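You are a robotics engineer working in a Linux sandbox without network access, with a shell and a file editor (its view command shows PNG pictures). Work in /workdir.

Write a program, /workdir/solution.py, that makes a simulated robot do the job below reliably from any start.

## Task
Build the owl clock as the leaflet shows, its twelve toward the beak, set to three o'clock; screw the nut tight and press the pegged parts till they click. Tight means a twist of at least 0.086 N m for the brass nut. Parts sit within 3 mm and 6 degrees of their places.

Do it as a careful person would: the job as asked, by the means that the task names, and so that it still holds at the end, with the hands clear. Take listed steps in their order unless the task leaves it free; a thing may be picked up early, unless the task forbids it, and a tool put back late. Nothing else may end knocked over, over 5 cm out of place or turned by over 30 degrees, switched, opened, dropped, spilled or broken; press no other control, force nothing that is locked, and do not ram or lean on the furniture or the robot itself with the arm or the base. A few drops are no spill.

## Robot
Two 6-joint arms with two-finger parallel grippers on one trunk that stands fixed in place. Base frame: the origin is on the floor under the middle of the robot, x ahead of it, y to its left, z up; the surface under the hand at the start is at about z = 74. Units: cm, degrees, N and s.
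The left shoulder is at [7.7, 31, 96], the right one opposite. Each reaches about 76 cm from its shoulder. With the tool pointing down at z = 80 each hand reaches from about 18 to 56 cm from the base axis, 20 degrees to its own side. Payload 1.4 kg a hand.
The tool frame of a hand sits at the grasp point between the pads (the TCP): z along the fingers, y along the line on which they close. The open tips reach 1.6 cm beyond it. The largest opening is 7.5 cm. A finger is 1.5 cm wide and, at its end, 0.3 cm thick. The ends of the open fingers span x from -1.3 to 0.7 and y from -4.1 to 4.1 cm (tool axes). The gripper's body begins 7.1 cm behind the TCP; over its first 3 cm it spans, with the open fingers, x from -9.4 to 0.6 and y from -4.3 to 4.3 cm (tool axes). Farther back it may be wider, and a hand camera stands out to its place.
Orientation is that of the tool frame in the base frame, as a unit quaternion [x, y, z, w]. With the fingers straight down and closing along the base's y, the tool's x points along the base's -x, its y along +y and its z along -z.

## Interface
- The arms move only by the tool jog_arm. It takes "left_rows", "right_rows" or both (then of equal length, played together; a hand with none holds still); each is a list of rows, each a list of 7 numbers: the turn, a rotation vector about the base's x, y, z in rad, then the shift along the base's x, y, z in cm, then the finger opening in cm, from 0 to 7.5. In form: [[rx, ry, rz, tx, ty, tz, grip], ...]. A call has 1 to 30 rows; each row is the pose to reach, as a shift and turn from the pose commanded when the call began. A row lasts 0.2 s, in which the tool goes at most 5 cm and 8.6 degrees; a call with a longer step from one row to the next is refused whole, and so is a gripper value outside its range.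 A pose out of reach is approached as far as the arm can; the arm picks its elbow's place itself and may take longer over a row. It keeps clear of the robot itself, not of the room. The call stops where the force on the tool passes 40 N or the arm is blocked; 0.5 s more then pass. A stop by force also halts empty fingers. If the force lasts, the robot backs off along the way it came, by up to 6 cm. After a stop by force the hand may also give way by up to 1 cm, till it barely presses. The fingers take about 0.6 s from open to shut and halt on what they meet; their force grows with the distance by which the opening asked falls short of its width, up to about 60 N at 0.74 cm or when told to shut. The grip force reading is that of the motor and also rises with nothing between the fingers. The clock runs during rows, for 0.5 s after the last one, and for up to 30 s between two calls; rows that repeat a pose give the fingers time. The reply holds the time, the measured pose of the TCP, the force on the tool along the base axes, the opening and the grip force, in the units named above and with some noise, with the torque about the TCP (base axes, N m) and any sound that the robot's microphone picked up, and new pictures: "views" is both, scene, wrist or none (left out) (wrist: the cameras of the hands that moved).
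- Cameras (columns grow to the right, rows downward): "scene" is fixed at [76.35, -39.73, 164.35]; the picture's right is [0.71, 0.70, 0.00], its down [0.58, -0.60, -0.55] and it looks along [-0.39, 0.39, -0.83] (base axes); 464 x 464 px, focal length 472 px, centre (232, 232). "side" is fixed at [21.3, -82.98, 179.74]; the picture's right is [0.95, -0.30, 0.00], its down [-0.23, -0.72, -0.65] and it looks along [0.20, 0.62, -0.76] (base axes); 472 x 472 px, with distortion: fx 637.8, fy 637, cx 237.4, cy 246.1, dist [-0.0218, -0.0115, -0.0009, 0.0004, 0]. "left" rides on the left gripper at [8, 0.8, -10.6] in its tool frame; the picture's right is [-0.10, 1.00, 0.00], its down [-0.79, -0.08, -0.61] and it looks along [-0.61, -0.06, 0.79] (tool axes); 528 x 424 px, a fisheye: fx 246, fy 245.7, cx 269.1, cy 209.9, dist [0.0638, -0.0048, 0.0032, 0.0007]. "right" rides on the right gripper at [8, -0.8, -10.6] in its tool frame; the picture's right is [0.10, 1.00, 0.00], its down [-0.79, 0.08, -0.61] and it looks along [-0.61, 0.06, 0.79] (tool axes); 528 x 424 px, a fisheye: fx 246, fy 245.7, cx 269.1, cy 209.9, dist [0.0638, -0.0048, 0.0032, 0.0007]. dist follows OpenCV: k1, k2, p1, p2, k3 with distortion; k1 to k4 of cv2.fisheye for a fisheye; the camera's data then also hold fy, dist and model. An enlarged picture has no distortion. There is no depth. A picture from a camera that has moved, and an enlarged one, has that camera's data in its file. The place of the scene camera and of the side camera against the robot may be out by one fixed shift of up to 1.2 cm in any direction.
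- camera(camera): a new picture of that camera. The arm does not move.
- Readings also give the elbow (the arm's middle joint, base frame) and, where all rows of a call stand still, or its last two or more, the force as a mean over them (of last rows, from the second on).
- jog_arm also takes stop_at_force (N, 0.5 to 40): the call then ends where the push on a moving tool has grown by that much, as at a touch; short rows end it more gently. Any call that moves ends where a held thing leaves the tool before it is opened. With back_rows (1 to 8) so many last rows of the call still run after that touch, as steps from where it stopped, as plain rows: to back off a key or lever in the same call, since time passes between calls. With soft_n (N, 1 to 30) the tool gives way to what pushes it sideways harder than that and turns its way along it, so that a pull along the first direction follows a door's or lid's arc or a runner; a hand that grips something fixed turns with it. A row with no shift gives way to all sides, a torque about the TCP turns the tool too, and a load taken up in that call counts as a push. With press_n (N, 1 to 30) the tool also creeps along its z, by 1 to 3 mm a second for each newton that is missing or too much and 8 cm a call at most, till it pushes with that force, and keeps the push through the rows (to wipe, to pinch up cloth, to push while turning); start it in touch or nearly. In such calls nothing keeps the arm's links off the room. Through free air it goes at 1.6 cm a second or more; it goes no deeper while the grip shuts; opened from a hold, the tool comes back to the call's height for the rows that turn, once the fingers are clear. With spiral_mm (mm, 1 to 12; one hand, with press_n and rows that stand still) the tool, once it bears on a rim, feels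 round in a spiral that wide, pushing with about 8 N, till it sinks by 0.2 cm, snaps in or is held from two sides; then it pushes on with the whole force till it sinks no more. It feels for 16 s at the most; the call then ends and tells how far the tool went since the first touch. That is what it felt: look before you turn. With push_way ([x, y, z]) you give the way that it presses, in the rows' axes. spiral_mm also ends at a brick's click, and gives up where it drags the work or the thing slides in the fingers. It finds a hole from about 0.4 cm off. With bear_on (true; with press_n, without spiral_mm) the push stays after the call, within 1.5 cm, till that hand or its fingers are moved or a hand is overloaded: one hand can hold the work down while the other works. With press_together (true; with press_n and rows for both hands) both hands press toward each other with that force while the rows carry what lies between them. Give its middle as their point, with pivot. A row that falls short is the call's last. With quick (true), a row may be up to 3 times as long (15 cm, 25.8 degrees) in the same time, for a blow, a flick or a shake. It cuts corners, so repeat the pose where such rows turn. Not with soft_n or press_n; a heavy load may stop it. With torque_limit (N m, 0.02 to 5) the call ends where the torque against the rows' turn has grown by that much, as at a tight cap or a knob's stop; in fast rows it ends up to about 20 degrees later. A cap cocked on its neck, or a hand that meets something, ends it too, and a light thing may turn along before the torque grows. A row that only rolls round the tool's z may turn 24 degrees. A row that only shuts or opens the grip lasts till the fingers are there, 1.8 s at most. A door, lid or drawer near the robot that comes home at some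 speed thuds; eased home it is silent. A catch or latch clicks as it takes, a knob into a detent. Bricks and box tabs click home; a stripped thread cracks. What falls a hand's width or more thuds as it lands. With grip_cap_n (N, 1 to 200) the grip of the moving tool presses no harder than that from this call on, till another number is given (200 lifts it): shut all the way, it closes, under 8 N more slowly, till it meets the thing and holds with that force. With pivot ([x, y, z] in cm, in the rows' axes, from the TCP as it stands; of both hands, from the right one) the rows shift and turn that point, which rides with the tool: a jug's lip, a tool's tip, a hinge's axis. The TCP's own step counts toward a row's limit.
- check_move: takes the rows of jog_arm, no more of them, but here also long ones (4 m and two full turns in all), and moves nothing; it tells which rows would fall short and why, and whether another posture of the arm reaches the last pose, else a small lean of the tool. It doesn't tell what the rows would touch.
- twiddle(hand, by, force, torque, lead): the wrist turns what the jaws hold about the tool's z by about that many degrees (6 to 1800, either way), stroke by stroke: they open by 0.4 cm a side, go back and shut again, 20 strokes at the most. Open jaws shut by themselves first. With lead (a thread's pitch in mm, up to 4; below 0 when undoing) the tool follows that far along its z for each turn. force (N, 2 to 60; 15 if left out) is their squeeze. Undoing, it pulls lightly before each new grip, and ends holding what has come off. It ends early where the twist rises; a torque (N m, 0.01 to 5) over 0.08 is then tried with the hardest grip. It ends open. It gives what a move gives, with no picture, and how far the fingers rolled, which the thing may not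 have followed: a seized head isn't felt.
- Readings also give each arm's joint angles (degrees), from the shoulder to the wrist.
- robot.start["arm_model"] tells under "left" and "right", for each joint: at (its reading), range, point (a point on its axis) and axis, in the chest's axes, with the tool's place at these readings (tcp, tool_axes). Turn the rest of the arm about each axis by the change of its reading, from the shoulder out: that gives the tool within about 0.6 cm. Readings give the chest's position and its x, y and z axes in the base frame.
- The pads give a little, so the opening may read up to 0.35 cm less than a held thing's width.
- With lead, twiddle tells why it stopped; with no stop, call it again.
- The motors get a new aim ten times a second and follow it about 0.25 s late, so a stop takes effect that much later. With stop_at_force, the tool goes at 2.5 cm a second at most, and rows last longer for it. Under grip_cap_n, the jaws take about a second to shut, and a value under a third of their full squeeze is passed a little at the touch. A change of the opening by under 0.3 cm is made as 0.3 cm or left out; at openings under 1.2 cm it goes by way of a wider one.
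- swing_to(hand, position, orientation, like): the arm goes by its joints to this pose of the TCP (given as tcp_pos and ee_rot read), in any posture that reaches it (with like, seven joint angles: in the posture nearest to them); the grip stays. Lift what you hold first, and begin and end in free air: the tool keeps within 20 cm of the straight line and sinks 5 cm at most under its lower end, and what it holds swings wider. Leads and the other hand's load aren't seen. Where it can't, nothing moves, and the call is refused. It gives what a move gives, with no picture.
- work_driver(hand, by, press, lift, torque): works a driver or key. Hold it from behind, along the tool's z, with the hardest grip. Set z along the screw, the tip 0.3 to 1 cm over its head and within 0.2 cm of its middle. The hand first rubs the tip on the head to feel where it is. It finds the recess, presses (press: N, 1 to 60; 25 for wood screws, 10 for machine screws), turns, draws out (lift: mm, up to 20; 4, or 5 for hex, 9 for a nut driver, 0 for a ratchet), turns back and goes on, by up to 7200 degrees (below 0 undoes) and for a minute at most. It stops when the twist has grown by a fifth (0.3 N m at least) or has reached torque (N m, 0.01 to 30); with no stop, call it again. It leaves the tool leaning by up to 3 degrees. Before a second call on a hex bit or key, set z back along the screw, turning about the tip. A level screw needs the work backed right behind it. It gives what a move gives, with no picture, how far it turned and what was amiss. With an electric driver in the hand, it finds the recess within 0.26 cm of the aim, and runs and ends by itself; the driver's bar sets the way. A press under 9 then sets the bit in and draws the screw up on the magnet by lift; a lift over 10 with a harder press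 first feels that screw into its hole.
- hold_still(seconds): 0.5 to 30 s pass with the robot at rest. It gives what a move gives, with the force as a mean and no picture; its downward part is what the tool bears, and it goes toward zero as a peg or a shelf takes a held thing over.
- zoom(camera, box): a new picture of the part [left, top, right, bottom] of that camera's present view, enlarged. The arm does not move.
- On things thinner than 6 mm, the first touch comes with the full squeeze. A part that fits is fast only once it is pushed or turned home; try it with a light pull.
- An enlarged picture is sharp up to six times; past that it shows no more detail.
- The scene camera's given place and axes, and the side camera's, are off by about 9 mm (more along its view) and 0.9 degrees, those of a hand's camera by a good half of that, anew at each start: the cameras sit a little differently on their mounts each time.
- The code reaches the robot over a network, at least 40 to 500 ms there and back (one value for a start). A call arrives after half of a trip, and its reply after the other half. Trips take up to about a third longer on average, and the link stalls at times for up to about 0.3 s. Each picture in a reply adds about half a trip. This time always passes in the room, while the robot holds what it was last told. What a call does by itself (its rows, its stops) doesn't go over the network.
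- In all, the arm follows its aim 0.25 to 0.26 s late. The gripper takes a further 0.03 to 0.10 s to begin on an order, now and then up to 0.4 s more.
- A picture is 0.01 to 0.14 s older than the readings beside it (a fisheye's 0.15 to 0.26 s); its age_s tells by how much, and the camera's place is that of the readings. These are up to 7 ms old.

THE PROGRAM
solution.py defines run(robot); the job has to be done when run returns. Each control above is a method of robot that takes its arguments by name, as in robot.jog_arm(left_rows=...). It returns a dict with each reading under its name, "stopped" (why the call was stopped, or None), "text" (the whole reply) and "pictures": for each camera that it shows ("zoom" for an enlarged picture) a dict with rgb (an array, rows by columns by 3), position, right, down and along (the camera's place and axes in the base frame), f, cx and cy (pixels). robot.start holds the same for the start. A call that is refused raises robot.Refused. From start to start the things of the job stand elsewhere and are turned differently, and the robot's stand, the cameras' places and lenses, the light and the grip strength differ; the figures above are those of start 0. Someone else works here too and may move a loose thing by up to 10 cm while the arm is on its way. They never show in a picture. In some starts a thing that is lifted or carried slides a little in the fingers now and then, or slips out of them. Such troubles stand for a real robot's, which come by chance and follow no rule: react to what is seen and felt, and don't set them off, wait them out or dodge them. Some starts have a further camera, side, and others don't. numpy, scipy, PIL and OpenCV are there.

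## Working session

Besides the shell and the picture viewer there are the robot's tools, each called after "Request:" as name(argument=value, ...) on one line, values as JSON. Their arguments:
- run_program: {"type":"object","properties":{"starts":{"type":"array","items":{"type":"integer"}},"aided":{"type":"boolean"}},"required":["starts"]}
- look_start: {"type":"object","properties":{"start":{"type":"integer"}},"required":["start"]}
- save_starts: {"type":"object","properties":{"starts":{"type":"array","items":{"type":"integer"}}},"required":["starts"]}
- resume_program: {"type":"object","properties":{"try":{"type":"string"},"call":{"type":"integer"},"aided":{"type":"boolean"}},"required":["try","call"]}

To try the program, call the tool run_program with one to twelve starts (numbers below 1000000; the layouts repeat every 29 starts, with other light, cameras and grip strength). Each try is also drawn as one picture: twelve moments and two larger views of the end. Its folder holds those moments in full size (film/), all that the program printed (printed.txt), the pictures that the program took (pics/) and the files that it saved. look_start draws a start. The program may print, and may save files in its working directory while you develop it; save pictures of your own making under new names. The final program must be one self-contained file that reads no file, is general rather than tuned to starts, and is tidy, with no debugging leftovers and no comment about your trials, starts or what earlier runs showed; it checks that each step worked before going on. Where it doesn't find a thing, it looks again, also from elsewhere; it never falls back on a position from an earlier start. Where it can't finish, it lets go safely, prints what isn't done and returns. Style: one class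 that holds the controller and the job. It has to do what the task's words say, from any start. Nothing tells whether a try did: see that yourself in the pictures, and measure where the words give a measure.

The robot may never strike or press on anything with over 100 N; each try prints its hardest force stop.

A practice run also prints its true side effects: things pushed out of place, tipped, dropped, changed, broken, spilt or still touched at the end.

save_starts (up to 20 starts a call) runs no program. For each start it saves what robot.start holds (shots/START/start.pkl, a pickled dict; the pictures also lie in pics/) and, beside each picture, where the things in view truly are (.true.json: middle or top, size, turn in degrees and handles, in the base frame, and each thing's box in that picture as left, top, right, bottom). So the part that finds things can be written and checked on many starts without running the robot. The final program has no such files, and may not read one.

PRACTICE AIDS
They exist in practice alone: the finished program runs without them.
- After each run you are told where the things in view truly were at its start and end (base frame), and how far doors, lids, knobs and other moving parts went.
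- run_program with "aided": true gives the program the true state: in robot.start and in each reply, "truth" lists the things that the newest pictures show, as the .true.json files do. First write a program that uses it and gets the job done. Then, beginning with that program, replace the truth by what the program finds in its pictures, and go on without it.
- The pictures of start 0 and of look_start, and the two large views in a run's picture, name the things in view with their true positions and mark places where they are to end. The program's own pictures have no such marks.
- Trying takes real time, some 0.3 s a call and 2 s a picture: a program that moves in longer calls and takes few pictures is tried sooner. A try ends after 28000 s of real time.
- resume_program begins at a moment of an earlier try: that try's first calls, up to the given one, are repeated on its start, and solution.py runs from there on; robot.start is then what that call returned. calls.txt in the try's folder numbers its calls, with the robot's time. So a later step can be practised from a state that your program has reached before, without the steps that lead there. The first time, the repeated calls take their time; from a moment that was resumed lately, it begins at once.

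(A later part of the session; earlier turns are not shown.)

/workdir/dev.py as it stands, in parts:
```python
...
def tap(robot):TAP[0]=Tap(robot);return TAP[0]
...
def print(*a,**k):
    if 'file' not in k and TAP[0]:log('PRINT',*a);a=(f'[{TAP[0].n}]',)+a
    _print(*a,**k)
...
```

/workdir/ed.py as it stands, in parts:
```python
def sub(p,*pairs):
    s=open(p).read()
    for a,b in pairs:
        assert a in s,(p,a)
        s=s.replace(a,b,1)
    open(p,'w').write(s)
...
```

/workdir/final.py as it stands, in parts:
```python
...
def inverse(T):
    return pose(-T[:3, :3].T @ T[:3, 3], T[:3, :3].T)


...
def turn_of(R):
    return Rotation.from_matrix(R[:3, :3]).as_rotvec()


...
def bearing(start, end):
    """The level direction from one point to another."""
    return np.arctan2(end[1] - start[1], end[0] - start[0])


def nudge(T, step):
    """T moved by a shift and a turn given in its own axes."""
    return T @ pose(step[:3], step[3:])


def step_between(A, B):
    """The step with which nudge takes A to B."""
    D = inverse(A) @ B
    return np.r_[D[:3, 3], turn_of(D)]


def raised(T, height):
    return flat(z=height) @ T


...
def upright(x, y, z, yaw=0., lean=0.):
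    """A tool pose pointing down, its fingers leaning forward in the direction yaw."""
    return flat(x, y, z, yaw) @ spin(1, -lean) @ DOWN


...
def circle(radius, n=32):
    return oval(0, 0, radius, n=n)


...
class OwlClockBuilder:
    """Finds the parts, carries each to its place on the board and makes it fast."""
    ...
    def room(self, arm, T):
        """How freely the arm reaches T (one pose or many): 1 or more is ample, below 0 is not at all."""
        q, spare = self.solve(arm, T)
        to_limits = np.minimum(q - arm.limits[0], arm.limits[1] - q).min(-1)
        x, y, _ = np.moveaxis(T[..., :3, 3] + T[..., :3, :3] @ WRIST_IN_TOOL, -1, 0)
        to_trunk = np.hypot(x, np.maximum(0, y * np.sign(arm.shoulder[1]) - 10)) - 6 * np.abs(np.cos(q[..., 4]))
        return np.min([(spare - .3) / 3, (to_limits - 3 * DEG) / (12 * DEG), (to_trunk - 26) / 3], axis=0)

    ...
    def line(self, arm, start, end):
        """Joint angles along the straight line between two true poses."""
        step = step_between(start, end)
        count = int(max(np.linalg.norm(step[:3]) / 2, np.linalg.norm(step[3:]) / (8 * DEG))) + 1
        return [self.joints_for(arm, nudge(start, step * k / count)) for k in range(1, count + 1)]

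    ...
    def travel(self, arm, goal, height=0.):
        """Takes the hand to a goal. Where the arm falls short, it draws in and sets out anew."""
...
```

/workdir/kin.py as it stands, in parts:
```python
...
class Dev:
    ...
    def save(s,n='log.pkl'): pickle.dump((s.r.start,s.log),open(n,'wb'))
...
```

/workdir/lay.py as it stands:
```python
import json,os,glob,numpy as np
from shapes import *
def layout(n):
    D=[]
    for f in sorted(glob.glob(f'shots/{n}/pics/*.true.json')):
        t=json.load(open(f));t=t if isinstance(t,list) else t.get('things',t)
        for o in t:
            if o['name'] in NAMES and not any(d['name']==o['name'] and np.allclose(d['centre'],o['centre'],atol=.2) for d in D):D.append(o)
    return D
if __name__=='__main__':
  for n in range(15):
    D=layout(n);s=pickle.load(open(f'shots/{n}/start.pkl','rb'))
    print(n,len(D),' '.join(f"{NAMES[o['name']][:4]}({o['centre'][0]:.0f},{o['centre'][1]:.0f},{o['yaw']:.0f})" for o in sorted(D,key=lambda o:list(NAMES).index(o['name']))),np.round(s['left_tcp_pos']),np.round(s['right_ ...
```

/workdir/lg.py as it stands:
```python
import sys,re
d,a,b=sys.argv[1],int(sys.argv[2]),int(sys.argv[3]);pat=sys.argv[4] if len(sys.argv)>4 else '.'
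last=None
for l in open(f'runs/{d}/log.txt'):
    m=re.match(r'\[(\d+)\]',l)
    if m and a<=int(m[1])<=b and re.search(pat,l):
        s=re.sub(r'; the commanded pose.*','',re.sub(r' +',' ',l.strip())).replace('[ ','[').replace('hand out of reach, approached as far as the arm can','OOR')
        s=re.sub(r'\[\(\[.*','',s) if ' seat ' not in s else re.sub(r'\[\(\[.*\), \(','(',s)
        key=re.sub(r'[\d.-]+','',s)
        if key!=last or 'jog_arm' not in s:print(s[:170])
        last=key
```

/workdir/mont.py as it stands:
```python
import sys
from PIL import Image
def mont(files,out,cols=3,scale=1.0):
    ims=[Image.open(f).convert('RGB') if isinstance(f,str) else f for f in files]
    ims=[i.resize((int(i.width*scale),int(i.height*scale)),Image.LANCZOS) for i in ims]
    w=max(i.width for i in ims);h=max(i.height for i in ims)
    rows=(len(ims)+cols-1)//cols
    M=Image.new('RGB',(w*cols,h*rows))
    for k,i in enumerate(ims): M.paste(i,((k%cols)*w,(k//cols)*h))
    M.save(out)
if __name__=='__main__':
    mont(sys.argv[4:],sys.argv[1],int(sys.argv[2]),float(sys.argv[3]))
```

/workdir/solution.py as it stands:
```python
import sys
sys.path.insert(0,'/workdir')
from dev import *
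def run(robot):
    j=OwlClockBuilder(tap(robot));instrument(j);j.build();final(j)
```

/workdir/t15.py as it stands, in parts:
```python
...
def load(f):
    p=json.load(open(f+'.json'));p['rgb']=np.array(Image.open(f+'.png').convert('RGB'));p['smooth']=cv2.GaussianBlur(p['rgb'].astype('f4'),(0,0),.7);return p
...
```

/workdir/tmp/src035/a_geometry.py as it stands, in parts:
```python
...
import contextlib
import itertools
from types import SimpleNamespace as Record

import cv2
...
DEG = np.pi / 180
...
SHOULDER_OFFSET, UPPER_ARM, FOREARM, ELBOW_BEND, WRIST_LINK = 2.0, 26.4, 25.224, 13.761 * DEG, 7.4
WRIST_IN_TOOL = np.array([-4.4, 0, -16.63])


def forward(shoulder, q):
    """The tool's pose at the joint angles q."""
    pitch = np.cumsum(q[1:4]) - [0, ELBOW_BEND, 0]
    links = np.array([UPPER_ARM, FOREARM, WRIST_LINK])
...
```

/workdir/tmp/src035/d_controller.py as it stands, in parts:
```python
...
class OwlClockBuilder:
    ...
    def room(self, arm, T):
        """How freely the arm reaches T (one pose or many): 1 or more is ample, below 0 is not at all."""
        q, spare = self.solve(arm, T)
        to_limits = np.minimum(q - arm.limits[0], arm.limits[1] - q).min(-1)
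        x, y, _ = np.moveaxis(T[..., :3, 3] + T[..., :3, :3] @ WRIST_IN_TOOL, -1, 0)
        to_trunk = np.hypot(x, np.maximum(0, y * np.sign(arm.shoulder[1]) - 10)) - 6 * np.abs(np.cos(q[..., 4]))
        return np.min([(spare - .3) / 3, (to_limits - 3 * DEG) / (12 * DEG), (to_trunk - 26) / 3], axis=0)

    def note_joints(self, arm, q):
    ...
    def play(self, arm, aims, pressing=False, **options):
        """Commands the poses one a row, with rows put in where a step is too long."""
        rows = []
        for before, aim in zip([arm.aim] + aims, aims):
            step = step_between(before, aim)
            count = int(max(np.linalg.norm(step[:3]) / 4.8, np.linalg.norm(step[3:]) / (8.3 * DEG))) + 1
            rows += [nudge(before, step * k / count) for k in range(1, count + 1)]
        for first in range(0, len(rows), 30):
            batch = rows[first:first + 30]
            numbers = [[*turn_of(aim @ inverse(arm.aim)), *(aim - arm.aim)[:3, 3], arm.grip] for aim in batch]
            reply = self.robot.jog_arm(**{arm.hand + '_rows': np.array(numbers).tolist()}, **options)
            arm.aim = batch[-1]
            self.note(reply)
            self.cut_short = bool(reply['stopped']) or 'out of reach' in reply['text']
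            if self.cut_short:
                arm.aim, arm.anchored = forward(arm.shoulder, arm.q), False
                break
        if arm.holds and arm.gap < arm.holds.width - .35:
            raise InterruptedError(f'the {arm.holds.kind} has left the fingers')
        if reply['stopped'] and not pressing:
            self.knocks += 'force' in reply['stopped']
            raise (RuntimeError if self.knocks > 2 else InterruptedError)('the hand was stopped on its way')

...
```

```bash
cd /workdir; python lg.py 036_start43 176 200 | head -20; head -c 1500 runs/036_start43/calls.txt | head -3 | cut -c1-200; grep -E "^ *(204|205|206|208|209|229|230|231|232|233|252)\b" runs/036_start43/calls.txt | cut -c1-330; python - <<'EOF'
from dev import *
d,start,n=pickle.load(open('runs/036_start43/step1.pkl','rb'))
for a in d['arms']:print(a.hand,a.shoulder,d['state'][a.errors][:6],a.q/DEG)
EOF
python mont.py tmp/m.png 4 0.7 $(ls runs/036_start43/fits/02{11,19,22,24,34,44,45,54}_foot*.jpg 2>/dev/null)
```

```text
[179] seat wing 0.46 [-0.01 -0.02 0.03 -0.28 0.19 0.18] 0.09 ([-8.8, 0.75, 1.2, 0.0], 0)]
[182] seat wing 0.97 [-0.05 -0.03 -0.04 0.13 -0.38 0.31] 0.09 ([-8.8, 0.75, 1.2, 0.0], 0)]
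[182] DONE 1 wing 
[182] CHECKPOINT step1
[182] plan foot left 0.0 1.32 [33.41 -8.6 172.16] False
[189] gripping at [-0.08 -0.01 -0.03 -0.17 -0.09 0.02]
[190] gap 3.55 3.66
[193] lifted [-0.01 -0.31 -0.03 -0.19 -0.11 0.43] [-0.01 -0.31 -0.04 -0.53 -0.08 0.45] [(0.92, 108)]
[200] dip foot 0 0 [-0.05 -0.02] 0 0.69
1 0.9 s swing_to
2 3.6 s jog_arm
3 4.5 s swing_to
204 392.9 s jog_arm
205 394.4 s jog_arm
206 394.6 s zoom
208 396.4 s jog_arm
209 398.3 s jog_arm
229 426.6 s jog_arm
230 428.1 s jog_arm
231 429.7 s jog_arm
232 430.6 s jog_arm
233 430.8 s camera
252 458.2 s jog_arm
left [ 6.   30.02 96.  ] [-0.541  0.56  -0.341  0.006 -0.018  0.001] [ 23.992  13.612 119.121  42.432  86.885 -39.67 ]
right [  6.   -30.02  95.99] [ 0.319  0.076 -0.591  0.    -0.011 -0.001] [ 35.872   5.837 106.754  66.613  90.118  -1.105]
```

View /workdir/runs/036_start43/film.png

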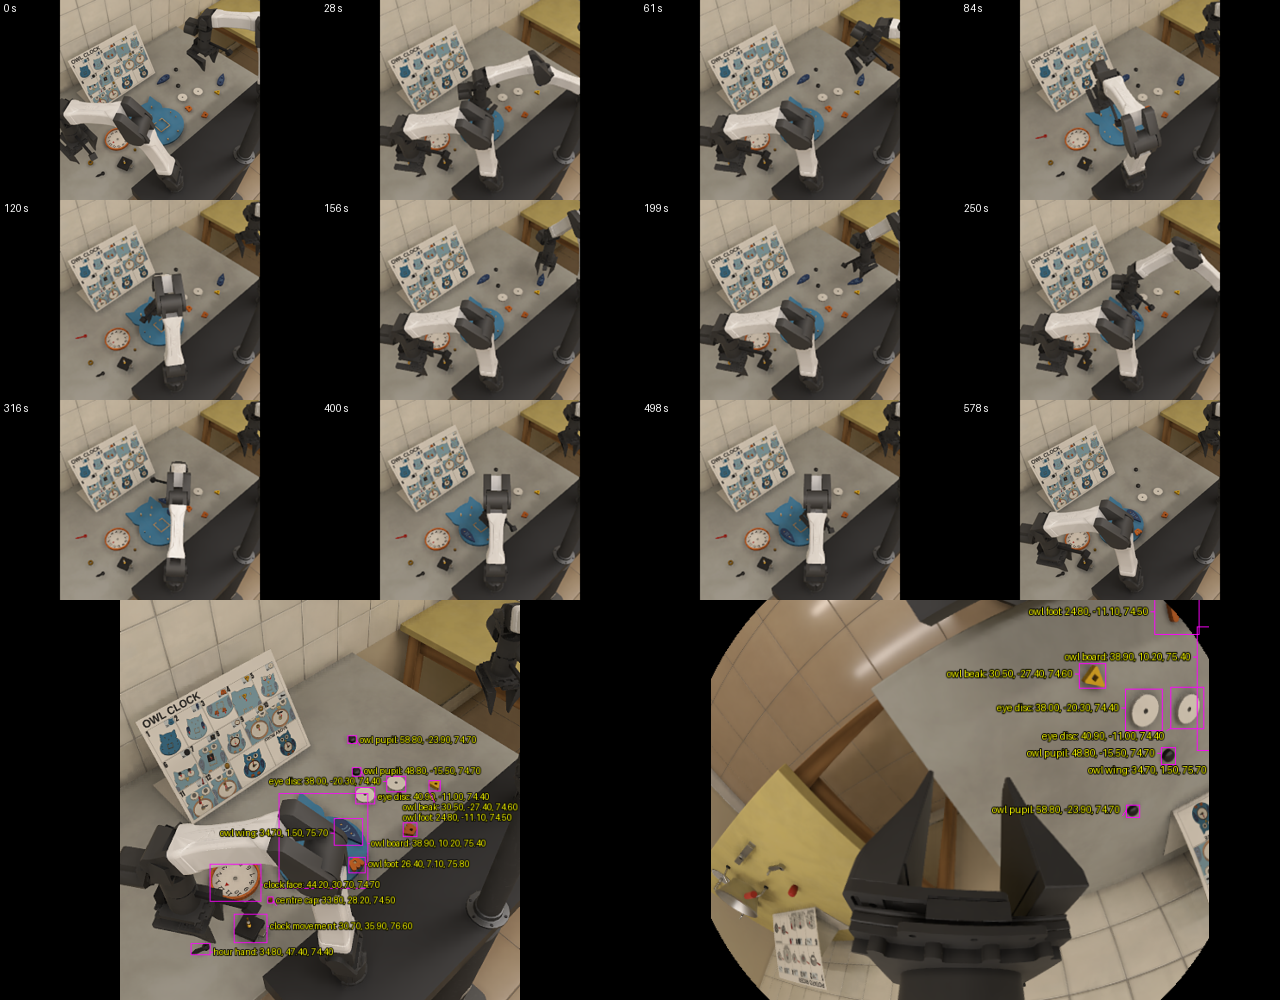

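```bash
cd /workdir; grep -m1 "would meet" runs/036_start43/log.txt | cut -c1-420; ls runs/033*/; cat runs/033*/solution.py | head -50; grep -c "would meet" runs/03[0-6]_*/log.txt | grep -v ":0"
```

```text
[204]     jog_arm None | left hand out of reach, approached as far as the arm can: row 4 (row 4: the arm would meet the robot's body; short by 0.3 cm and 0.0 degrees)
calls.txt
film
film.png
log.txt
pics
printed.txt
solution.py
import sys
sys.path.insert(0,'/workdir')
from dev import *
def run(robot):
    j=OwlClockBuilder(tap(robot));out=[]
    print([ (a.shoulder,(a.limits/DEG).round()) for a in j.arms])
    for arm in j.arms:
        side=np.sign(arm.shoulder[1]);other=j.arms[1-j.arms.index(arm)]
        j.working=other;j.use(arm)
        j.travel(arm,upright(36,side*12,88,-side*30*DEG),90)
        for lean,turn in ((0,0),(32,0),(0,70),(0,-70),(30,70),(30,-70)):
          rowsout=[]
          for r in (22,28,34,40,46,52,58):
            first=None
            for b in range(40,90,3):
                h=-side*b*DEG;T=upright(arm.shoulder[0]+r*np.cos(h),arm.shoulder[1]+r*np.sin(h),77,h+turn*DEG,lean*DEG)
                q,spare=backward(arm.shoulder,T)
                if spare<.5 or (np.minimum(q-arm.limits[0],arm.limits[1]-q)<2*DEG).any():first=('x',b);break
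                rows=[nudge(arm.aim,step_between(arm.aim,raised(T,8))*k) for k in (.5,1)]+[T]
                rows=[[*turn_of(a@inverse(arm.aim)),*(a-arm.aim)[:3,3],7.5] for a in rows]
                t=robot.check_move(**{arm.hand+'_rows':np.array(rows).tolist()})['text']
                if 'row 3' in t or 'short' in t:
                    first=(b,'body' if 'body' in t else 'other' if 'other' in t else t[:40]);out.append(t);break
            rowsout.append((r,first))
          print(arm.hand,lean,turn,rowsout)
    print(out[:3])
runs/032_start30/log.txt:93
runs/032_start43/log.txt:44
runs/033_start30/log.txt:1
runs/034_start32/log.txt:3
runs/034_start43/log.txt:1
runs/036_start43/log.txt:7
```

```bash
cd /workdir; cut -c1-260 runs/033_start30/printed.txt | sed 's/np.float64//g' | head -14; grep -m3 -B3 "would meet" runs/034_start32/log.txt | cut -c1-200;  grep -m1 -B3 "would meet" runs/034_start43/log.txt | cut -c1-200; grep -h "stopped in row" runs/03[4-6]_*/log.txt | cut -c1-220 | head -5
```

```text
[0] [(array([ 6.02, 30.  , 95.98]), array([[-148.,  -88.,    2.,  -88.,    2., -118.],
       [ 173.,  118.,  175.,   88.,  178.,  118.]])), (array([  6.01, -29.99,  96.01]), array([[-173.,  -88.,    2.,  -88.,    2., -118.],
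       [ 148.,  118.,  175.,   88.,  178.,  118.]]))]
[4] left 0 0 [(22, (46, 'body')), (28, (55, 'body')), (34, (64, 'body')), (40, (67, 'body')), (46, (70, 'body')), (52, ('x', 40)), (58, ('x', 40))]
[4] left 32 0 [(22, (40, 'body')), (28, (40, 'body')), (34, (58, 'body')), (40, (64, 'body')), (46, (70, 'body')), (52, (73, 'body')), (58, (73, 'body'))]
[4] left 0 70 [(22, (58, 'body')), (28, (67, 'body')), (34, (73, 'body')), (40, (76, 'body')), (46, (76, 'body')), (52, ('x', 40)), (58, ('x', 40))]
[4] left 0 -70 [(22, (40, 'body')), (28, (46, 'body')), (34, (55, 'body')), (40, (61, 'body')), (46, (64, 'body')), (52, ('x', 40)), (58, ('x', 40))]
[4] left 30 70 [(22, (40, 'body')), (28, (40, 'body')), (34, (46, 'body')), (40, (52, 'body')), (46, (58, 'body')), (52, (61, 'body')), (58, ('x', 40))]
[4] left 30 -70 [(22, (40, 'body')), (28, (52, 'body')), (34, (61, 'body')), (40, (64, 'body')), (46, (70, 'body')), (52, (73, 'body')), (58, ('x', 40))]
[6] right 0 0 [(22, (46, 'body')), (28, (55, 'body')), (34, (64, 'body')), (40, (67, 'body')), (46, (70, 'body')), (52, ('x', 40)), (58, ('x', 40))]
[6] right 32 0 [(22, (40, 'body')), (28, (40, 'body')), (34, (58, 'body')), (40, (64, 'body')), (46, (70, 'body')), (52, (73, 'body')), (58, (73, 'body'))]
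[6] right 0 70 [(22, (40, 'body')), (28, (46, 'body')), (34, (55, 'body')), (40, (61, 'body')), (46, (64, 'body')), (52, ('x', 40)), (58, ('x', 40))]
[6] right 0 -70 [(22, (58, 'body')), (28, (67, 'body')), (34, (73, 'body')), (40, (76, 'body')), (46, (76, 'body')), (52, ('x', 40)), (58, ('x', 40))]
[6] right 30 70 [(22, (40, 'body')), (28, (52, 'body')), (34, (61, 'body')), (40, (64, 'body')), (46, (70, 'body')), (52, (73, 'body')), (58, ('x', 40))]
[246] DONE 3 foot [([-3.46, -8.1, 1.2, 0.0], 0), ([3.26, -8.15, 1.2, -1.0], 0)]
[246] CHECKPOINT step3
[246] plan beak left 8.0 1.89 [28.33  2.51 -5.44] False
[251]     jog_arm None | left hand out of reach, approached as far as the arm can: row 6 (row 6: the arm would meet the robot's body; short by 0.6 cm and 1.0 degrees)
[252]     jog_arm None | left hand out of reach, approached as far as the arm can: row 2 (row 2: the arm would meet the robot's body; short by 0.5 cm and 1.0 degrees)
[253]     jog_arm None | left hand out of reach, approached as far as the arm can: row 2 (row 2: the arm would meet the robot's body; short by 0.5 cm and 1.0 degrees)
[192] dip foot 0 0 [-0.06  0.01] 0 0.68
[194] push 5 [ 0.3 -0.3  9.3] 76.91
[195] push 9 [ 0.2  2.  13.1] 76.87
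[196]     jog_arm None | left hand out of reach, approached as far as the arm can: row 3 (row 3: the arm would meet the robot's body; short by 0.4 cm and 1.0 degrees)
[164]     jog_arm stopped in row 12 (right hand): the held thing left the tool; the commanded pose is now the measured one | stopped in row 12 (right hand): the held thing left the tool; the commanded pose is now the mea
[162]     jog_arm stopped in row 12 (right hand): the held thing left the tool; the commanded pose is now the measured one | stopped in row 12 (right hand): the held thing left the tool; the commanded pose is now the mea
[517]     jog_arm stopped in row 11 (left hand): the held thing left the tool; the commanded pose is now the measured one | stopped in row 11 (left hand): the held thing left the tool; the commanded pose is now the measu
[652]     jog_arm stopped in row 7 (left hand): the held thing left the tool; the commanded pose is now the measured one | stopped in row 7 (left hand): the held thing left the tool; the commanded pose is now the measure
[163]     jog_arm stopped in row 6 (left hand): the held thing left the tool; the commanded pose is now the measured one | stopped in row 6 (left hand): the held thing left the tool; the commanded pose is now the measure
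```

```bash
cd /workdir; cat > solution.py <<'EOF'
import sys
sys.path.insert(0,'/workdir')
from dev import *
def run(robot):
    j=OwlClockBuilder(tap(robot));out=[];rng=np.random.default_rng(int(abs(robot.start['truth'][0]['centre'][0])*1000))
    for arm in j.arms:
        side=np.sign(arm.shoulder[1]);other=j.arms[1-j.arms.index(arm)]
        j.working=other;j.use(arm)
        j.travel(arm,upright(38,side*12,88,-side*30*DEG),90)
        n=0
        while n<160:
            y,z,lean=side*rng.uniform(-18,45),rng.uniform(73,84),rng.choice([0,0,8,16,24,39])*DEG
            h=bearing(arm.shoulder,[24,y])+rng.uniform(-115,115)*DEG
            A,B=upright(36,y,z,h,lean),upright(12,y,z,h,lean)
            if min(j.room(arm,A),j.room(arm,raised(A,6)))<0:continue
            rows=[nudge(arm.aim,step_between(arm.aim,raised(A,6))*k) for k in (.5,1)]+[A,B]
            rows=[[*turn_of(a@inverse(arm.aim)),*(a-arm.aim)[:3,3],4.] for a in rows]
            t=robot.check_move(**{arm.hand+'_rows':np.array(rows).tolist()})['text'];n+=1
            out.append((arm.hand,arm.shoulder,arm.given_mount,A,B,t))
    pickle.dump(out,open('body.pkl','wb'));print(*[o[-1][:300] for o in out[:4]],sep='\n')
EOF
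```

```text
(no output)
```

Request:
run_program(starts=[43,30], aided=true)

```text
start 43: the program ran to its end; ended at 84 s after 327 calls; force stops 0; side effects: none; picture: runs/037_start43/film.png
truly, at the start (base frame, cm): owl board middle [39.0, 10.0, 75.4], turned -90.0 degrees; clock face middle [44.2, 30.7, 74.7], turned 2.0 degrees; eye disc middle [40.9, -11.0, 74.4], turned 149.0 degrees; eye disc middle [38.0, -20.3, 74.4], turned 133.0 degrees; clock movement middle [30.7, 35.9, 76.6], turned 113.0 degrees; brass nut middle [42.6, 47.3, 74.4], turned -133.0 degrees; hour hand middle [34.8, 47.4, 74.4], turned 73.0 degrees; minute hand middle [57.4, 43.0, 74.4], turned -28.0 degrees; centre cap middle [33.8, 28.2, 74.5], turned -65.0 degrees; owl wing middle [35.1, -36.9, 74.4], turned 26.0 degrees; owl pupil middle [48.8, -15.5, 74.7], turned -116.0 degrees; owl foot middle [24.8, -11.1, 74.5], turned 108.0 degrees; owl wing middle [58.1, -12.7, 74.4], turned -177.0 degrees; owl pupil middle [58.8, -23.9, 74.7], turned 15.0 degrees; owl foot middle [33.4, -8.0, 74.5], turned 173.0 degrees; owl beak middle [30.5, -27.4, 74.6], turned 123.0 degrees
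truly, at the end (base frame, cm): owl board middle [39.0, 10.0, 75.4], turned -90.0 degrees; clock face middle [44.2, 30.7, 74.7], turned 2.0 degrees; eye disc middle [40.9, -11.0, 74.4], turned 149.0 degrees; eye disc middle [38.0, -20.3, 74.4], turned 133.0 degrees; clock movement middle [30.7, 35.9, 76.6], turned 113.0 degrees; brass nut middle [42.6, 47.3, 74.4], turned -133.0 degrees; hour hand middle [34.8, 47.4, 74.4], turned 73.0 degrees; minute hand middle [57.4, 43.0, 74.4], turned -28.0 degrees; centre cap middle [33.8, 28.2, 74.5], turned -65.0 degrees; owl wing middle [35.1, -36.9, 74.4], turned 26.0 degrees; owl pupil middle [48.8, -15.5, 74.7], turned -116.0 degrees; owl foot middle [24.8, -11.1, 74.5], turned 108.0 degrees; owl wing middle [58.1, -12.7, 74.4], turned -177.0 degrees; owl pupil middle [58.8, -23.9, 74.7], turned 15.0 degrees; owl foot middle [33.4, -8.0, 74.5], turned 173.0 degrees; owl beak middle [30.5, -27.4, 74.6], turned 123.0 degrees
[7]
left hand would fall short: row 4 (row 4: the arm would meet the robot's body; short by 9.2 cm and 0.0 degrees; no clear posture reaches the last pose from here)
left hand would fall short: row 4 (row 4: the arm would meet the robot's body; short by 10.8 cm and 0.0 degrees; no clear posture reaches the last pose from here)
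left hand would fall short: row 4 (row 4: the arm would meet the robot's body; short by 9.4 cm and 0.0 degrees; no clear posture reaches the last pose from here)
left hand would fall short: row 4 (row 4: the arm would meet the robot's body; short by 9.9 cm and 0.0 degrees; no clear posture reaches the last pose from here)

start 30: the program ran to its end; ended at 140 s after 327 calls; force stops 0; side effects: none; picture: runs/037_start30/film.png
truly, at the start (base frame, cm): owl board middle [53.4, 12.1, 75.4], turned -84.0 degrees; clock face middle [53.0, 42.1, 74.7], turned -84.0 degrees; eye disc middle [66.6, -9.4, 74.4], turned 117.0 degrees; eye disc middle [49.1, -7.2, 74.4], turned -80.0 degrees; clock movement middle [41.2, 49.8, 76.6], turned 17.0 degrees; brass nut middle [38.2, 37.0, 74.4], turned -80.0 degrees; hour hand middle [50.1, 56.3, 74.4], turned 164.0 degrees; minute hand middle [70.0, 33.4, 74.4], turned 103.0 degrees; centre cap middle [30.7, 43.0, 74.5], turned 28.0 degrees; owl wing middle [39.3, -15.0, 74.4], turned 170.0 degrees; owl pupil middle [47.8, -17.6, 74.7], turned 21.0 degrees; owl foot middle [48.8, -35.2, 74.5], turned 152.0 degrees; owl wing middle [37.3, -31.6, 74.4], turned -86.0 degrees; owl pupil middle [32.3, -17.6, 74.7], turned 38.0 degrees; owl foot middle [57.3, -6.5, 74.5], turned -89.0 degrees; owl beak middle [54.4, -28.7, 74.6], turned 134.0 degrees
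truly, at the end (base frame, cm): owl board middle [53.4, 12.1, 75.4], turned -84.0 degrees; clock face middle [53.0, 42.1, 74.7], turned -84.0 degrees; eye disc middle [66.6, -9.4, 74.4], turned 117.0 degrees; eye disc middle [49.1, -7.2, 74.4], turned -80.0 degrees; clock movement middle [41.2, 49.8, 76.6], turned 17.0 degrees; brass nut middle [38.2, 37.0, 74.4], turned -80.0 degrees; hour hand middle [50.1, 56.3, 74.4], turned 164.0 degrees; minute hand middle [70.0, 33.4, 74.4], turned 103.0 degrees; centre cap middle [30.7, 43.0, 74.5], turned 28.0 degrees; owl wing middle [39.3, -15.0, 74.4], turned 170.0 degrees; owl pupil middle [47.8, -17.6, 74.7], turned 21.0 degrees; owl foot middle [48.8, -35.2, 74.5], turned 152.0 degrees; owl wing middle [37.3, -31.6, 74.4], turned -86.0 degrees; owl pupil middle [32.3, -17.6, 74.7], turned 38.0 degrees; owl foot middle [57.3, -6.5, 74.5], turned -89.0 degrees; owl beak middle [54.4, -28.7, 74.6], turned 134.0 degrees
[7]
left hand would fall short: row 4 (row 4: the arm would meet the robot's body; short by 9.4 cm and 0.0 degrees; no clear posture reaches the last pose from here)
left hand would fall short: row 4 (row 4: the arm would meet the robot's body; short by 8.6 cm and 0.0 degrees; no clear posture reaches the last pose from here)
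left hand would fall short: row 4 (row 4: the arm would meet the robot's body; short by 9.5 cm and 0.0 degrees; no clear posture reaches the last pose from here)
left hand would fall short: row 4 (row 4: the arm would meet the robot's body; short by 10.6 cm and 0.0 degrees; no clear posture reaches the last pose from here)
```

```bash
cd /workdir; cat > t24.py <<'EOF'
from dev import *
from collections import Counter
D=sum((pickle.load(open(f'runs/037_start{s}/body.pkl','rb')) for s in (43,30)),[])
print(Counter(re.sub(r'[\d.]+ (cm|deg)','',t.split('hand ')[1])[:90] for *_,t in D).most_common(6))
S=[]
for hand,sh,mount,A,B,t in D:
    m=re.search(r"short: row 4 \(row 4: the arm would meet the robot's body; short by ([\d.]+) cm and 0.0",t)
    if m:
        T=B.copy();T[0,3]+=float(m[1]);s=np.sign(sh[1])
        if s<0:M=np.diag([1,-1,1,1.]);T=M@T@M
        S.append(T)
S=np.array(S);pickle.dump(S,open('tmp/body.pkl','wb'));print(len(S),D[0][2][:3,3])
P=lambda p:S[:,:3,3]+S[:,:3,:3]@np.array(p,float)
im=np.full((700,1300,3),255,'u1')
for k,(name,p) in enumerate((('tcp',[0,0,0]),('wrist',WRIST_IN_TOOL),('cam',[8,.8,-10.6]),('body',[-4.4,0,-9]))):
    for x,y,z in P(p):
        cv2.circle(im,(int(k*320+(x-8)*10),int(480-y*9)),2,(int(np.clip((z-P(p)[:,2].min())*16,0,255)),0,120),-1)
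    cv2.putText(im,name,(k*320+100,20),0,.6,(0,0,0))
    for x in (10,20,30):cv2.line(im,(k*320+(x-8)*10,30),(k*320+(x-8)*10,690),(190,190,190))
for y in range(-20,50,10):cv2.line(im,(0,480-y*9),(1300,480-y*9),(190,190,190));cv2.putText(im,str(y),(0,480-y*9),0,.4,(0,0,0))
Image.fromarray(im).save('tmp/m.png')
EOF
python t24.py
```

```text
[("would fall short: row 4 (row 4: the arm would meet the robot's body; short by  and rees; n", 631), ('would fall short: row 4 (row 4: joint 6 at its end (1 is at the shoulder); short by  and r', 9)]
631 [  8.038   0.722 -10.661]
```

View /workdir/tmp/m.png

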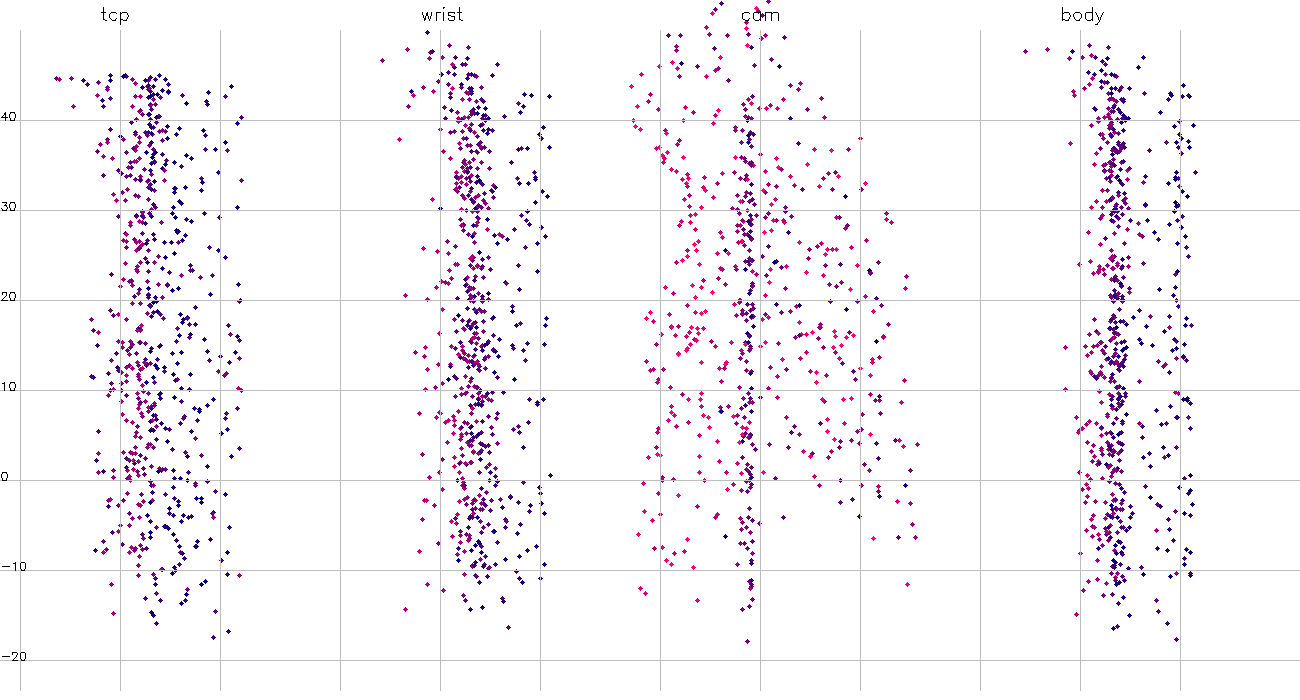

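```bash
cd /workdir; cat > t25.py <<'EOF'
from dev import *
from scipy.optimize import least_squares
S=pickle.load(open('tmp/body.pkl','rb'));S=S[S[:,1,3]<38]
P=lambda p:S[:,:3,3]+S[:,:3,:3]@np.array(p,float)
def cl(v):
    X,Z=v[:2];out=[]
    for x,z,r in v[2:].reshape(-1,3):
        p=P([x,0,z]);out.append(np.hypot(np.maximum(p[:,0]-X,0),np.maximum(p[:,2]-Z,0))+np.minimum(np.maximum(p[:,0]-X,p[:,2]-Z),0)-r)
    return np.array(out)
for v0 in ([16,89,8,-10.6,3,-4.4,-9,7,-4.4,-17,6],[16,89,8,-10.6,3,-4.4,-9,7,-4.4,-19,6,-4.4,-24,6],[16,89,8,-10.6,3,-4.4,-13,7]):
    r=least_squares(lambda v:np.r_[cl(v).min(0),.02*(v-v0)],v0,loss='soft_l1',f_scale=.3);c=cl(r.x)
    print(r.x.round(1),np.percentile(c.min(0),[1,5,25,50,75,95,99]).round(2),np.bincount(c.argmin(0)))
im=np.full((420,1300,3),255,'u1')
for k,(name,p) in enumerate((('tcp',[0,0,0]),('wrist',WRIST_IN_TOOL),('cam',[8,.8,-10.6]),('body',[-4.4,0,-9]))):
    for (x,y,z),l in zip(P(p),np.arccos(-S[:,2,2])/DEG):
        cv2.circle(im,(int(k*320+(x-8)*10),int(410-(z-70)*12)),2,(int(l*6),0,120),-1)
    cv2.putText(im,name,(k*320+100,20),0,.6,(0,0,0))
    for x in (10,20,30):cv2.line(im,(k*320+(x-8)*10,30),(k*320+(x-8)*10,690),(190,190,190))
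for y in range(70,105,5):cv2.line(im,(0,410-(y-70)*12),(1300,410-(y-70)*12),(190,190,190));cv2.putText(im,str(y),(0,410-(y-70)*12),0,.4,(0,0,0))
Image.fromarray(im).save('tmp/m.png')
EOF
python t25.py
```

```text
[ 18.6  86.7   8.7 -11.3  -0.6  -3.1  -6.7   4.5  -6.   -8.3   4.6] [-2.47 -1.42 -0.31 -0.01  0.31  0.76  1.79] [151 289  97]
[ 19.6  87.9   9.5 -11.2  -2.1  -4.3  -7.6   4.1  -1.7 -21.3   4.   -4.4 -24.    6. ] [-2.06 -1.27 -0.39 -0.    0.44  0.87  2.21] [143 393   1]
[ 19.7  87.9   9.3 -11.2  -2.   -4.3  -7.6   4. ] [-2.06 -1.27 -0.39 -0.    0.44  0.87  2.21] [146 391]
```

View /workdir/tmp/m.png

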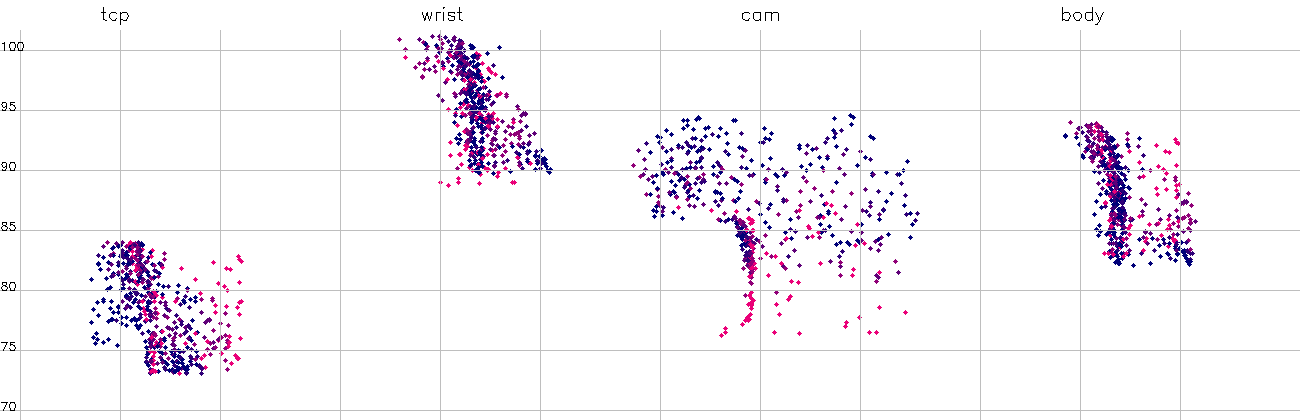

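```bash
cd /workdir; cat > t25.py <<'EOF'
from dev import *
from scipy.optimize import least_squares
S=pickle.load(open('tmp/body.pkl','rb'));S=S[S[:,1,3]<38]
P=lambda p:S[:,:3,3]+S[:,:3,:3]@np.array(p,float)
def d(p,X,Z):return np.hypot(np.maximum(p[:,0]-X,0),np.maximum(p[:,2]-Z,0))
def cl(v):
    X,Z=v[:2];out=[d(P([8,.8,-10.6]),X,Z)-v[2]]
    for x,y,z,r in v[3:].reshape(-1,4):out.append(np.minimum(d(P([x,y,z]),X,Z),d(P([x,-y,z]),X,Z))-r)
    return np.array(out)
for v0 in ([16.3,83,3,-4.4,0,-9,8],[16.3,83,3,-4.4,.5,-9,8,0,.5,-3,4],[16.3,83,3,-4.4,.5,-9,8,0,.5,-3,4,-4.4,0.1,-15,8],[16.3,83,3,-7,2,-8,5,-2,2,-8,5,0,2,0,3]):
    r=least_squares(lambda v:np.r_[cl(v).min(0),.02*(v-v0)],v0,loss='soft_l1',f_scale=.2);c=cl(r.x)
    print(r.x.round(1),np.percentile(c.min(0),[1,5,25,50,75,95,99]).round(2),np.bincount(c.argmin(0)))
EOF
python t25.py; cat t2.py | head -50
```

```text
[15.  83.1  3.9 -3.5  0.9 -4.8  7.9] [-2.14 -1.06 -0.41  0.01  0.39  1.1   2.27] [165 372]
[14.8 83.1  4.1 -7.  -2.9 -5.2  5.3 -0.9  3.9 -2.7  4.3] [-1.12 -0.7  -0.25 -0.    0.22  0.66  2.42] [175 107 255]
[ 14.8  83.1   4.1  -7.   -2.9  -5.2   5.3  -0.9   3.9  -2.7   4.3  -4.4   0.1 -15.    8. ] [-1.12 -0.7  -0.25 -0.    0.22  0.66  2.42] [175 107 255]
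[15.1 83.3  3.8 -6.9  2.8 -5.4  5.2 -1.1  3.7 -5.9  4.3 -1.   3.8 -2.6  4.1] [-1.13 -0.69 -0.23 -0.    0.22  0.66  2.46] [171 105  56 205]
from dev import *
from lay import layout
print(len(FINGER_POINTS))
for n in map(int,sys.argv[1:]):
    j=OwlClockBuilder(Record(start=pickle.load(open(f'shots/{n}/start.pkl','rb'))))
    for t in layout(n):j.add_thing(NAMES[t['name']],truepose(t))
    j.board=j.named('board')[0];out=[];t0=time.time();b=j.plan_board_shift()
    if b:j.put(j.board,b.spot)
    for job in leaflet_steps():
        part=[p for p in j.named(job.kind) if not p.done][0];s=job.kind+':'
        for k in range(4):
            p=j.plan(job,part)
            if not np.isfinite(p.cost):
                try:d=j.plan_drag(job,part)
                except RuntimeError:s+='NONE';break
                s+=f'DRAG{d.arm.hand[0]}{d.touch.cost:.0f}L{d.touch.lean/DEG:.0f}({d.spot[0,3]:.0f},{d.spot[1,3]:.0f})';j.put(part,d.spot);continue
            s+=f"{p.arm.hand[0]}{p.grasp.lean/DEG:.0f}"
            if p.spot is None:s+=f"={p.cost:.1f}";break
            s+=f"({p.spot[0,3]:.0f},{p.spot[1,3]:.0f})";j.put(part,p.spot)
        j.put(part,j.goal_of(job),j.board);part.done=True;out.append(s)
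    print(n,round(time.time()-t0),' '.join(out))
```

```bash
cd /workdir; python - <<'EOF'
import sys; sys.path.insert(0,'/workdir')
from ed import *
sub('src/a_geometry.py',('import itertools\n','import itertools\nimport re\n'),
('''WRIST_IN_TOOL = np.array([-4.4, 0, -16.63])
''','''WRIST_IN_TOOL = np.array([-4.4, 0, -16.63])
# Balls round the camera and the gripper, and the front edge (x and z from a shoulder) of the robot's stand,
# taken higher than it is because a press is commanded below the hand.
BALL_MIDDLES, BALL_RADII = np.array([[8, 0, -10.6], [-3.5, 0, -4.8]]), np.array([4, 8.5])
STAND_EDGE = np.array([9, -10.5])
'''))
sub('src/d_controller.py',('''        x, y, _ = np.moveaxis(T[..., :3, 3] + T[..., :3, :3] @ WRIST_IN_TOOL, -1, 0)
        to_trunk = np.hypot(x, np.maximum(0, y * np.sign(arm.shoulder[1]) - 10)) - 6 * np.abs(np.cos(q[..., 4]))
        return np.min([(spare - .3) / 3, (to_limits - 3 * DEG) / (12 * DEG), (to_trunk - 26) / 3], axis=0)
''','''        balls = (T[..., None, :3, 3] + BALL_MIDDLES @ np.swapaxes(T[..., :3, :3], -1, -2) - arm.shoulder)[..., ::2]
        to_stand = (np.linalg.norm(np.maximum(balls - STAND_EDGE, 0), axis=-1) - BALL_RADII).min(-1)
        return np.min([(spare - .3) / 3, (to_limits - 3 * DEG) / (12 * DEG), (to_stand - .8) / 3], axis=0)
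'''),('''            self.cut_short = bool(reply['stopped']) or 'out of reach' in reply['text']
            if self.cut_short:
                arm.aim, arm.anchored = forward(arm.shoulder, arm.q), False
                break
''','''            short_row = re.search(r'out of reach.*?row (\\d+)', reply['text'])
            self.cut_short = bool(reply['stopped']) or 'out of reach' in reply['text']
            if self.cut_short:
                still_pressing = pressing and short_row and not reply['stopped']
                arm.aim = batch[int(short_row[1]) - 1] if still_pressing else forward(arm.shoulder, arm.q)
                arm.anchored = False
                break
'''))
EOF
(python t2.py 0 1 2 3 4 5 6 > tmp/a.txt 2>&1 &  python t2.py 7 8 9 10 11 12 13 14 > tmp/b.txt 2>&1; wait; cat tmp/a.txt tmp/b.txt | grep -v "^\[0\]" | sed -E 's/(wing|foot|beak|eye|pupil|movement|face|nut|hour|minute|cap):/\1/g; s/(wi|fo|be|ey|pu|mo|fa|nu|ho|mi|ca)(ng|ot|ak|e|pil|vement|ce|t|ur|nute|p)([lrDN])/\1:\3/g' | cut -c1-330)
```

```text
160
0 21 wi:r16=2.9 wi:r0(36,-8)l8=0.1 fo:r24(54,-20)r8=0.1 fo:r8=0.1 be:r0(36,-10)l8=0.1 ey:l16=1.3 ey:r0(34,-12)l8=0.1 pu:r39(42,-4)l8=0.1 pu:l39(54,26)l8=0.1 mo:l8=0.1 fa:l8=0.1 nu:l0=0.3 ho:l39(54,28)l8=0.3 mi:l0=0.8 ca:l8=1.6
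1 21 wi:r0(38,-12)l16=1.4 wi:r0(36,-10)l8=0.1 fo:r16=1.2 fo:r24(44,-2)l8=0.1 be:r0(36,-10)l0=3.1 ey:r45(44,-12)l32=7.3 ey:l24=3.9 pu:r0(46,-14)l32=7.3 pu:l24=3.7 mo:l8=0.1 fa:l8=0.1 nu:l0=0.3 ho:l0=1.4 mi:l45(54,36)l8=0.1 ca:l8=0.1
2 12 wi:r8=0.1 wi:r0(34,-10)l8=0.1 fo:r8=1.0 fo:r16=1.2 be:r0(32,-14)l0=0.3 ey:r0(44,-6)l16=1.2 ey:r0(32,-12)l8=0.1 pu:l0=0.7 pu:l16=2.0 mo:l8=0.1 fa:l8=0.1 nu:l24(52,52)l0=0.3 ho:l0=2.3 mi:l8=0.3 ca:l32(54,32)l8=0.1
3 7 wi:r16=2.9 wi:r24(34,-10)l8=0.1 fo:r8=1.1 fo:r0(34,-12)l8=0.1 be:l8=2.1 ey:l0=0.4 ey:r0(36,-10)l8=0.1 pu:l0=0.4 pu:r0(34,-12)l8=0.1 mo:l8=0.1 fa:l8=0.1 nu:l0=0.3 ho:l0=0.3 mi:l8=0.1 ca:l8=1.6
4 14 wi:DRAGr0L51(56,-23)r0(54,-22)r45=16.6 wi:r8(40,-6)l8=0.1 fo:r16=1.6 fo:r8=0.1 be:r0(38,-10)l0=0.9 ey:r16(44,-8)l24=3.6 ey:r0(38,-8)l8=0.1 pu:r32(46,-8)l24=3.6 pu:r0(38,-8)l8=0.1 mo:l8=3.6 fa:l0(54,42)l8=0.1 nu:l16=1.9 ho:l16=2.9 mi:l0=3.5 ca:l0=3.1
5 15 wi:l32(48,4)l8=0.1 wi:r45(48,4)l8=0.1 fo:r0(38,-8)l8=0.1 fo:r0(36,-10)l8=0.1 be:l0=0.3 ey:l8=0.1 ey:r24(46,0)l8=0.1 pu:l8=0.1 pu:r0(42,-4)l8=0.1 mo:l39(50,54)l8=0.1 fa:l8=0.1 nu:l0=0.9 ho:l8=0.6 mi:l8=3.1 ca:l0=2.8
6 14 wi:r8=0.1 wi:DRAGr0L45(56,-24)r0(38,-14)l16=2.6 fo:r32(52,-12)r8=0.1 fo:r8=0.1 be:l8=1.9 ey:r0(38,-12)l16=2.5 ey:r0(38,-8)l8=0.2 pu:r0(40,-10)l16=2.8 pu:r45(40,-8)l0=0.3 mo:l8=3.1 fa:l8=0.1 nu:l0=0.3 ho:l24(50,54)l8=1.6 mi:l8=0.1 ca:l8=1.6
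160
7 14 wi:l8(44,2)l8=0.1 wi:r0(36,-10)l8=0.1 fo:r24(46,2)l8=0.1 fo:l8=0.1 be:l16=1.5 ey:r0(42,-8)l16=2.0 ey:r39(48,2)l0=0.5 pu:r24(50,2)l16=2.2 pu:r0(40,-8)l0=0.7 mo:l8=0.1 fa:l8=0.1 nu:l51(52,48)l0=0.3 ho:l8=2.7 mi:l39(54,38)l8=0.1 ca:l39(54,32)l8=0.1
8 16 wi:r45(36,0)l8=0.1 wi:r32(34,-4)l8=0.1 fo:l8=0.1 fo:r0(36,-6)l8=0.1 be:l16=1.2 ey:r0(36,-14)l24=3.6 ey:l16=1.5 pu:r0(42,-12)l24=3.6 pu:r0(38,-12)l16=1.7 mo:l8=0.1 fa:l32(54,50)l8=0.1 nu:l0=0.4 ho:l39(54,42)l8=1.6 mi:l8=3.1 ca:l8=0.1
9 18 wi:r45(50,-8)r8=0.1 wi:DRAGr0L51(56,-20)r16(36,-10)l8=0.1 fo:r8=0.1 fo:r8=0.1 be:r16=2.7 ey:l16=2.5 ey:r0(32,-12)l8=0.1 pu:r16=3.4 pu:r0(36,-10)l8=0.1 mo:l8=0.1 fa:l8=0.1 nu:l0=0.4 ho:l24(54,26)l8=1.6 mi:l0=1.5 ca:l8=0.1
10 8 wi:r45(44,-6)l16=1.2 wi:r0(40,-6)l8=0.1 fo:r16=1.2 fo:r24(40,-6)l8=0.1 be:r24(46,-6)l24=5.1 ey:r45(46,-8)l24=6.8 ey:r0(42,-12)l24=4.0 pu:r45(48,-6)l24=7.2 pu:r0(40,-14)l24=4.1 mo:l8=0.1 fa:l0=1.4 nu:l0=0.3 ho:l0=0.3 mi:l8=2.2 ca:l16=3.3
11 7 wi:r8=0.2 wi:r32(38,20)l8=0.1 fo:r8=0.1 fo:r8=0.1 be:r0(38,-12)l16=3.2 ey:l45(54,20)l24=5.4 ey:r45(42,-12)l24=3.6 pu:r32=7.3 pu:r39(44,-10)l24=3.6 mo:l8=0.1 fa:l8=0.1 nu:l0=0.3 ho:l8=0.6 mi:l0=1.2 ca:l51(54,24)l8=1.6
12 8 wi:r0(40,-16)l32=10.5 wi:r51(54,-34)r8=0.1 fo:r8=0.6 fo:r8=0.1 be:r0(36,-10)l8=0.1 ey:r45(34,-8)l8=0.1 ey:r39(34,-8)l8=0.1 pu:r0(36,-10)l8=0.1 pu:l16=1.3 mo:l8=0.6 fa:l0=1.3 nu:l8=0.3 ho:l0=3.3 mi:l0=0.8 ca:l0=2.0
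13 16 wi:r24=3.8 wi:r0(36,-10)l8=0.1 fo:r8=1.0 fo:l0=1.2 be:l8=0.1 ey:r16(44,-2)l8=0.1 ey:r0(34,-12)l8=0.1 pu:r0(36,-10)l8=0.1 pu:l32(50,6)l8=0.1 mo:l0=3.5 fa:l32(54,48)l8=0.1 nu:l0=0.3 ho:l0=0.3 mi:l8=3.1 ca:l8=1.6
14 11 wi:r0(36,-34)r8=0.1 wi:r39(46,-4)l0=0.7 fo:r0=1.3 fo:r8=0.3 be:r0(30,-14)l8=0.4 ey:l16=1.8 ey:r0(30,-14)l8=0.1 pu:r16=3.3 pu:r16(40,-6)l8=0.1 mo:l8=3.1 fa:l8=0.1 nu:l0=0.3 ho:l8=0.6 mi:l16=1.2 ca:l8=1.6
```

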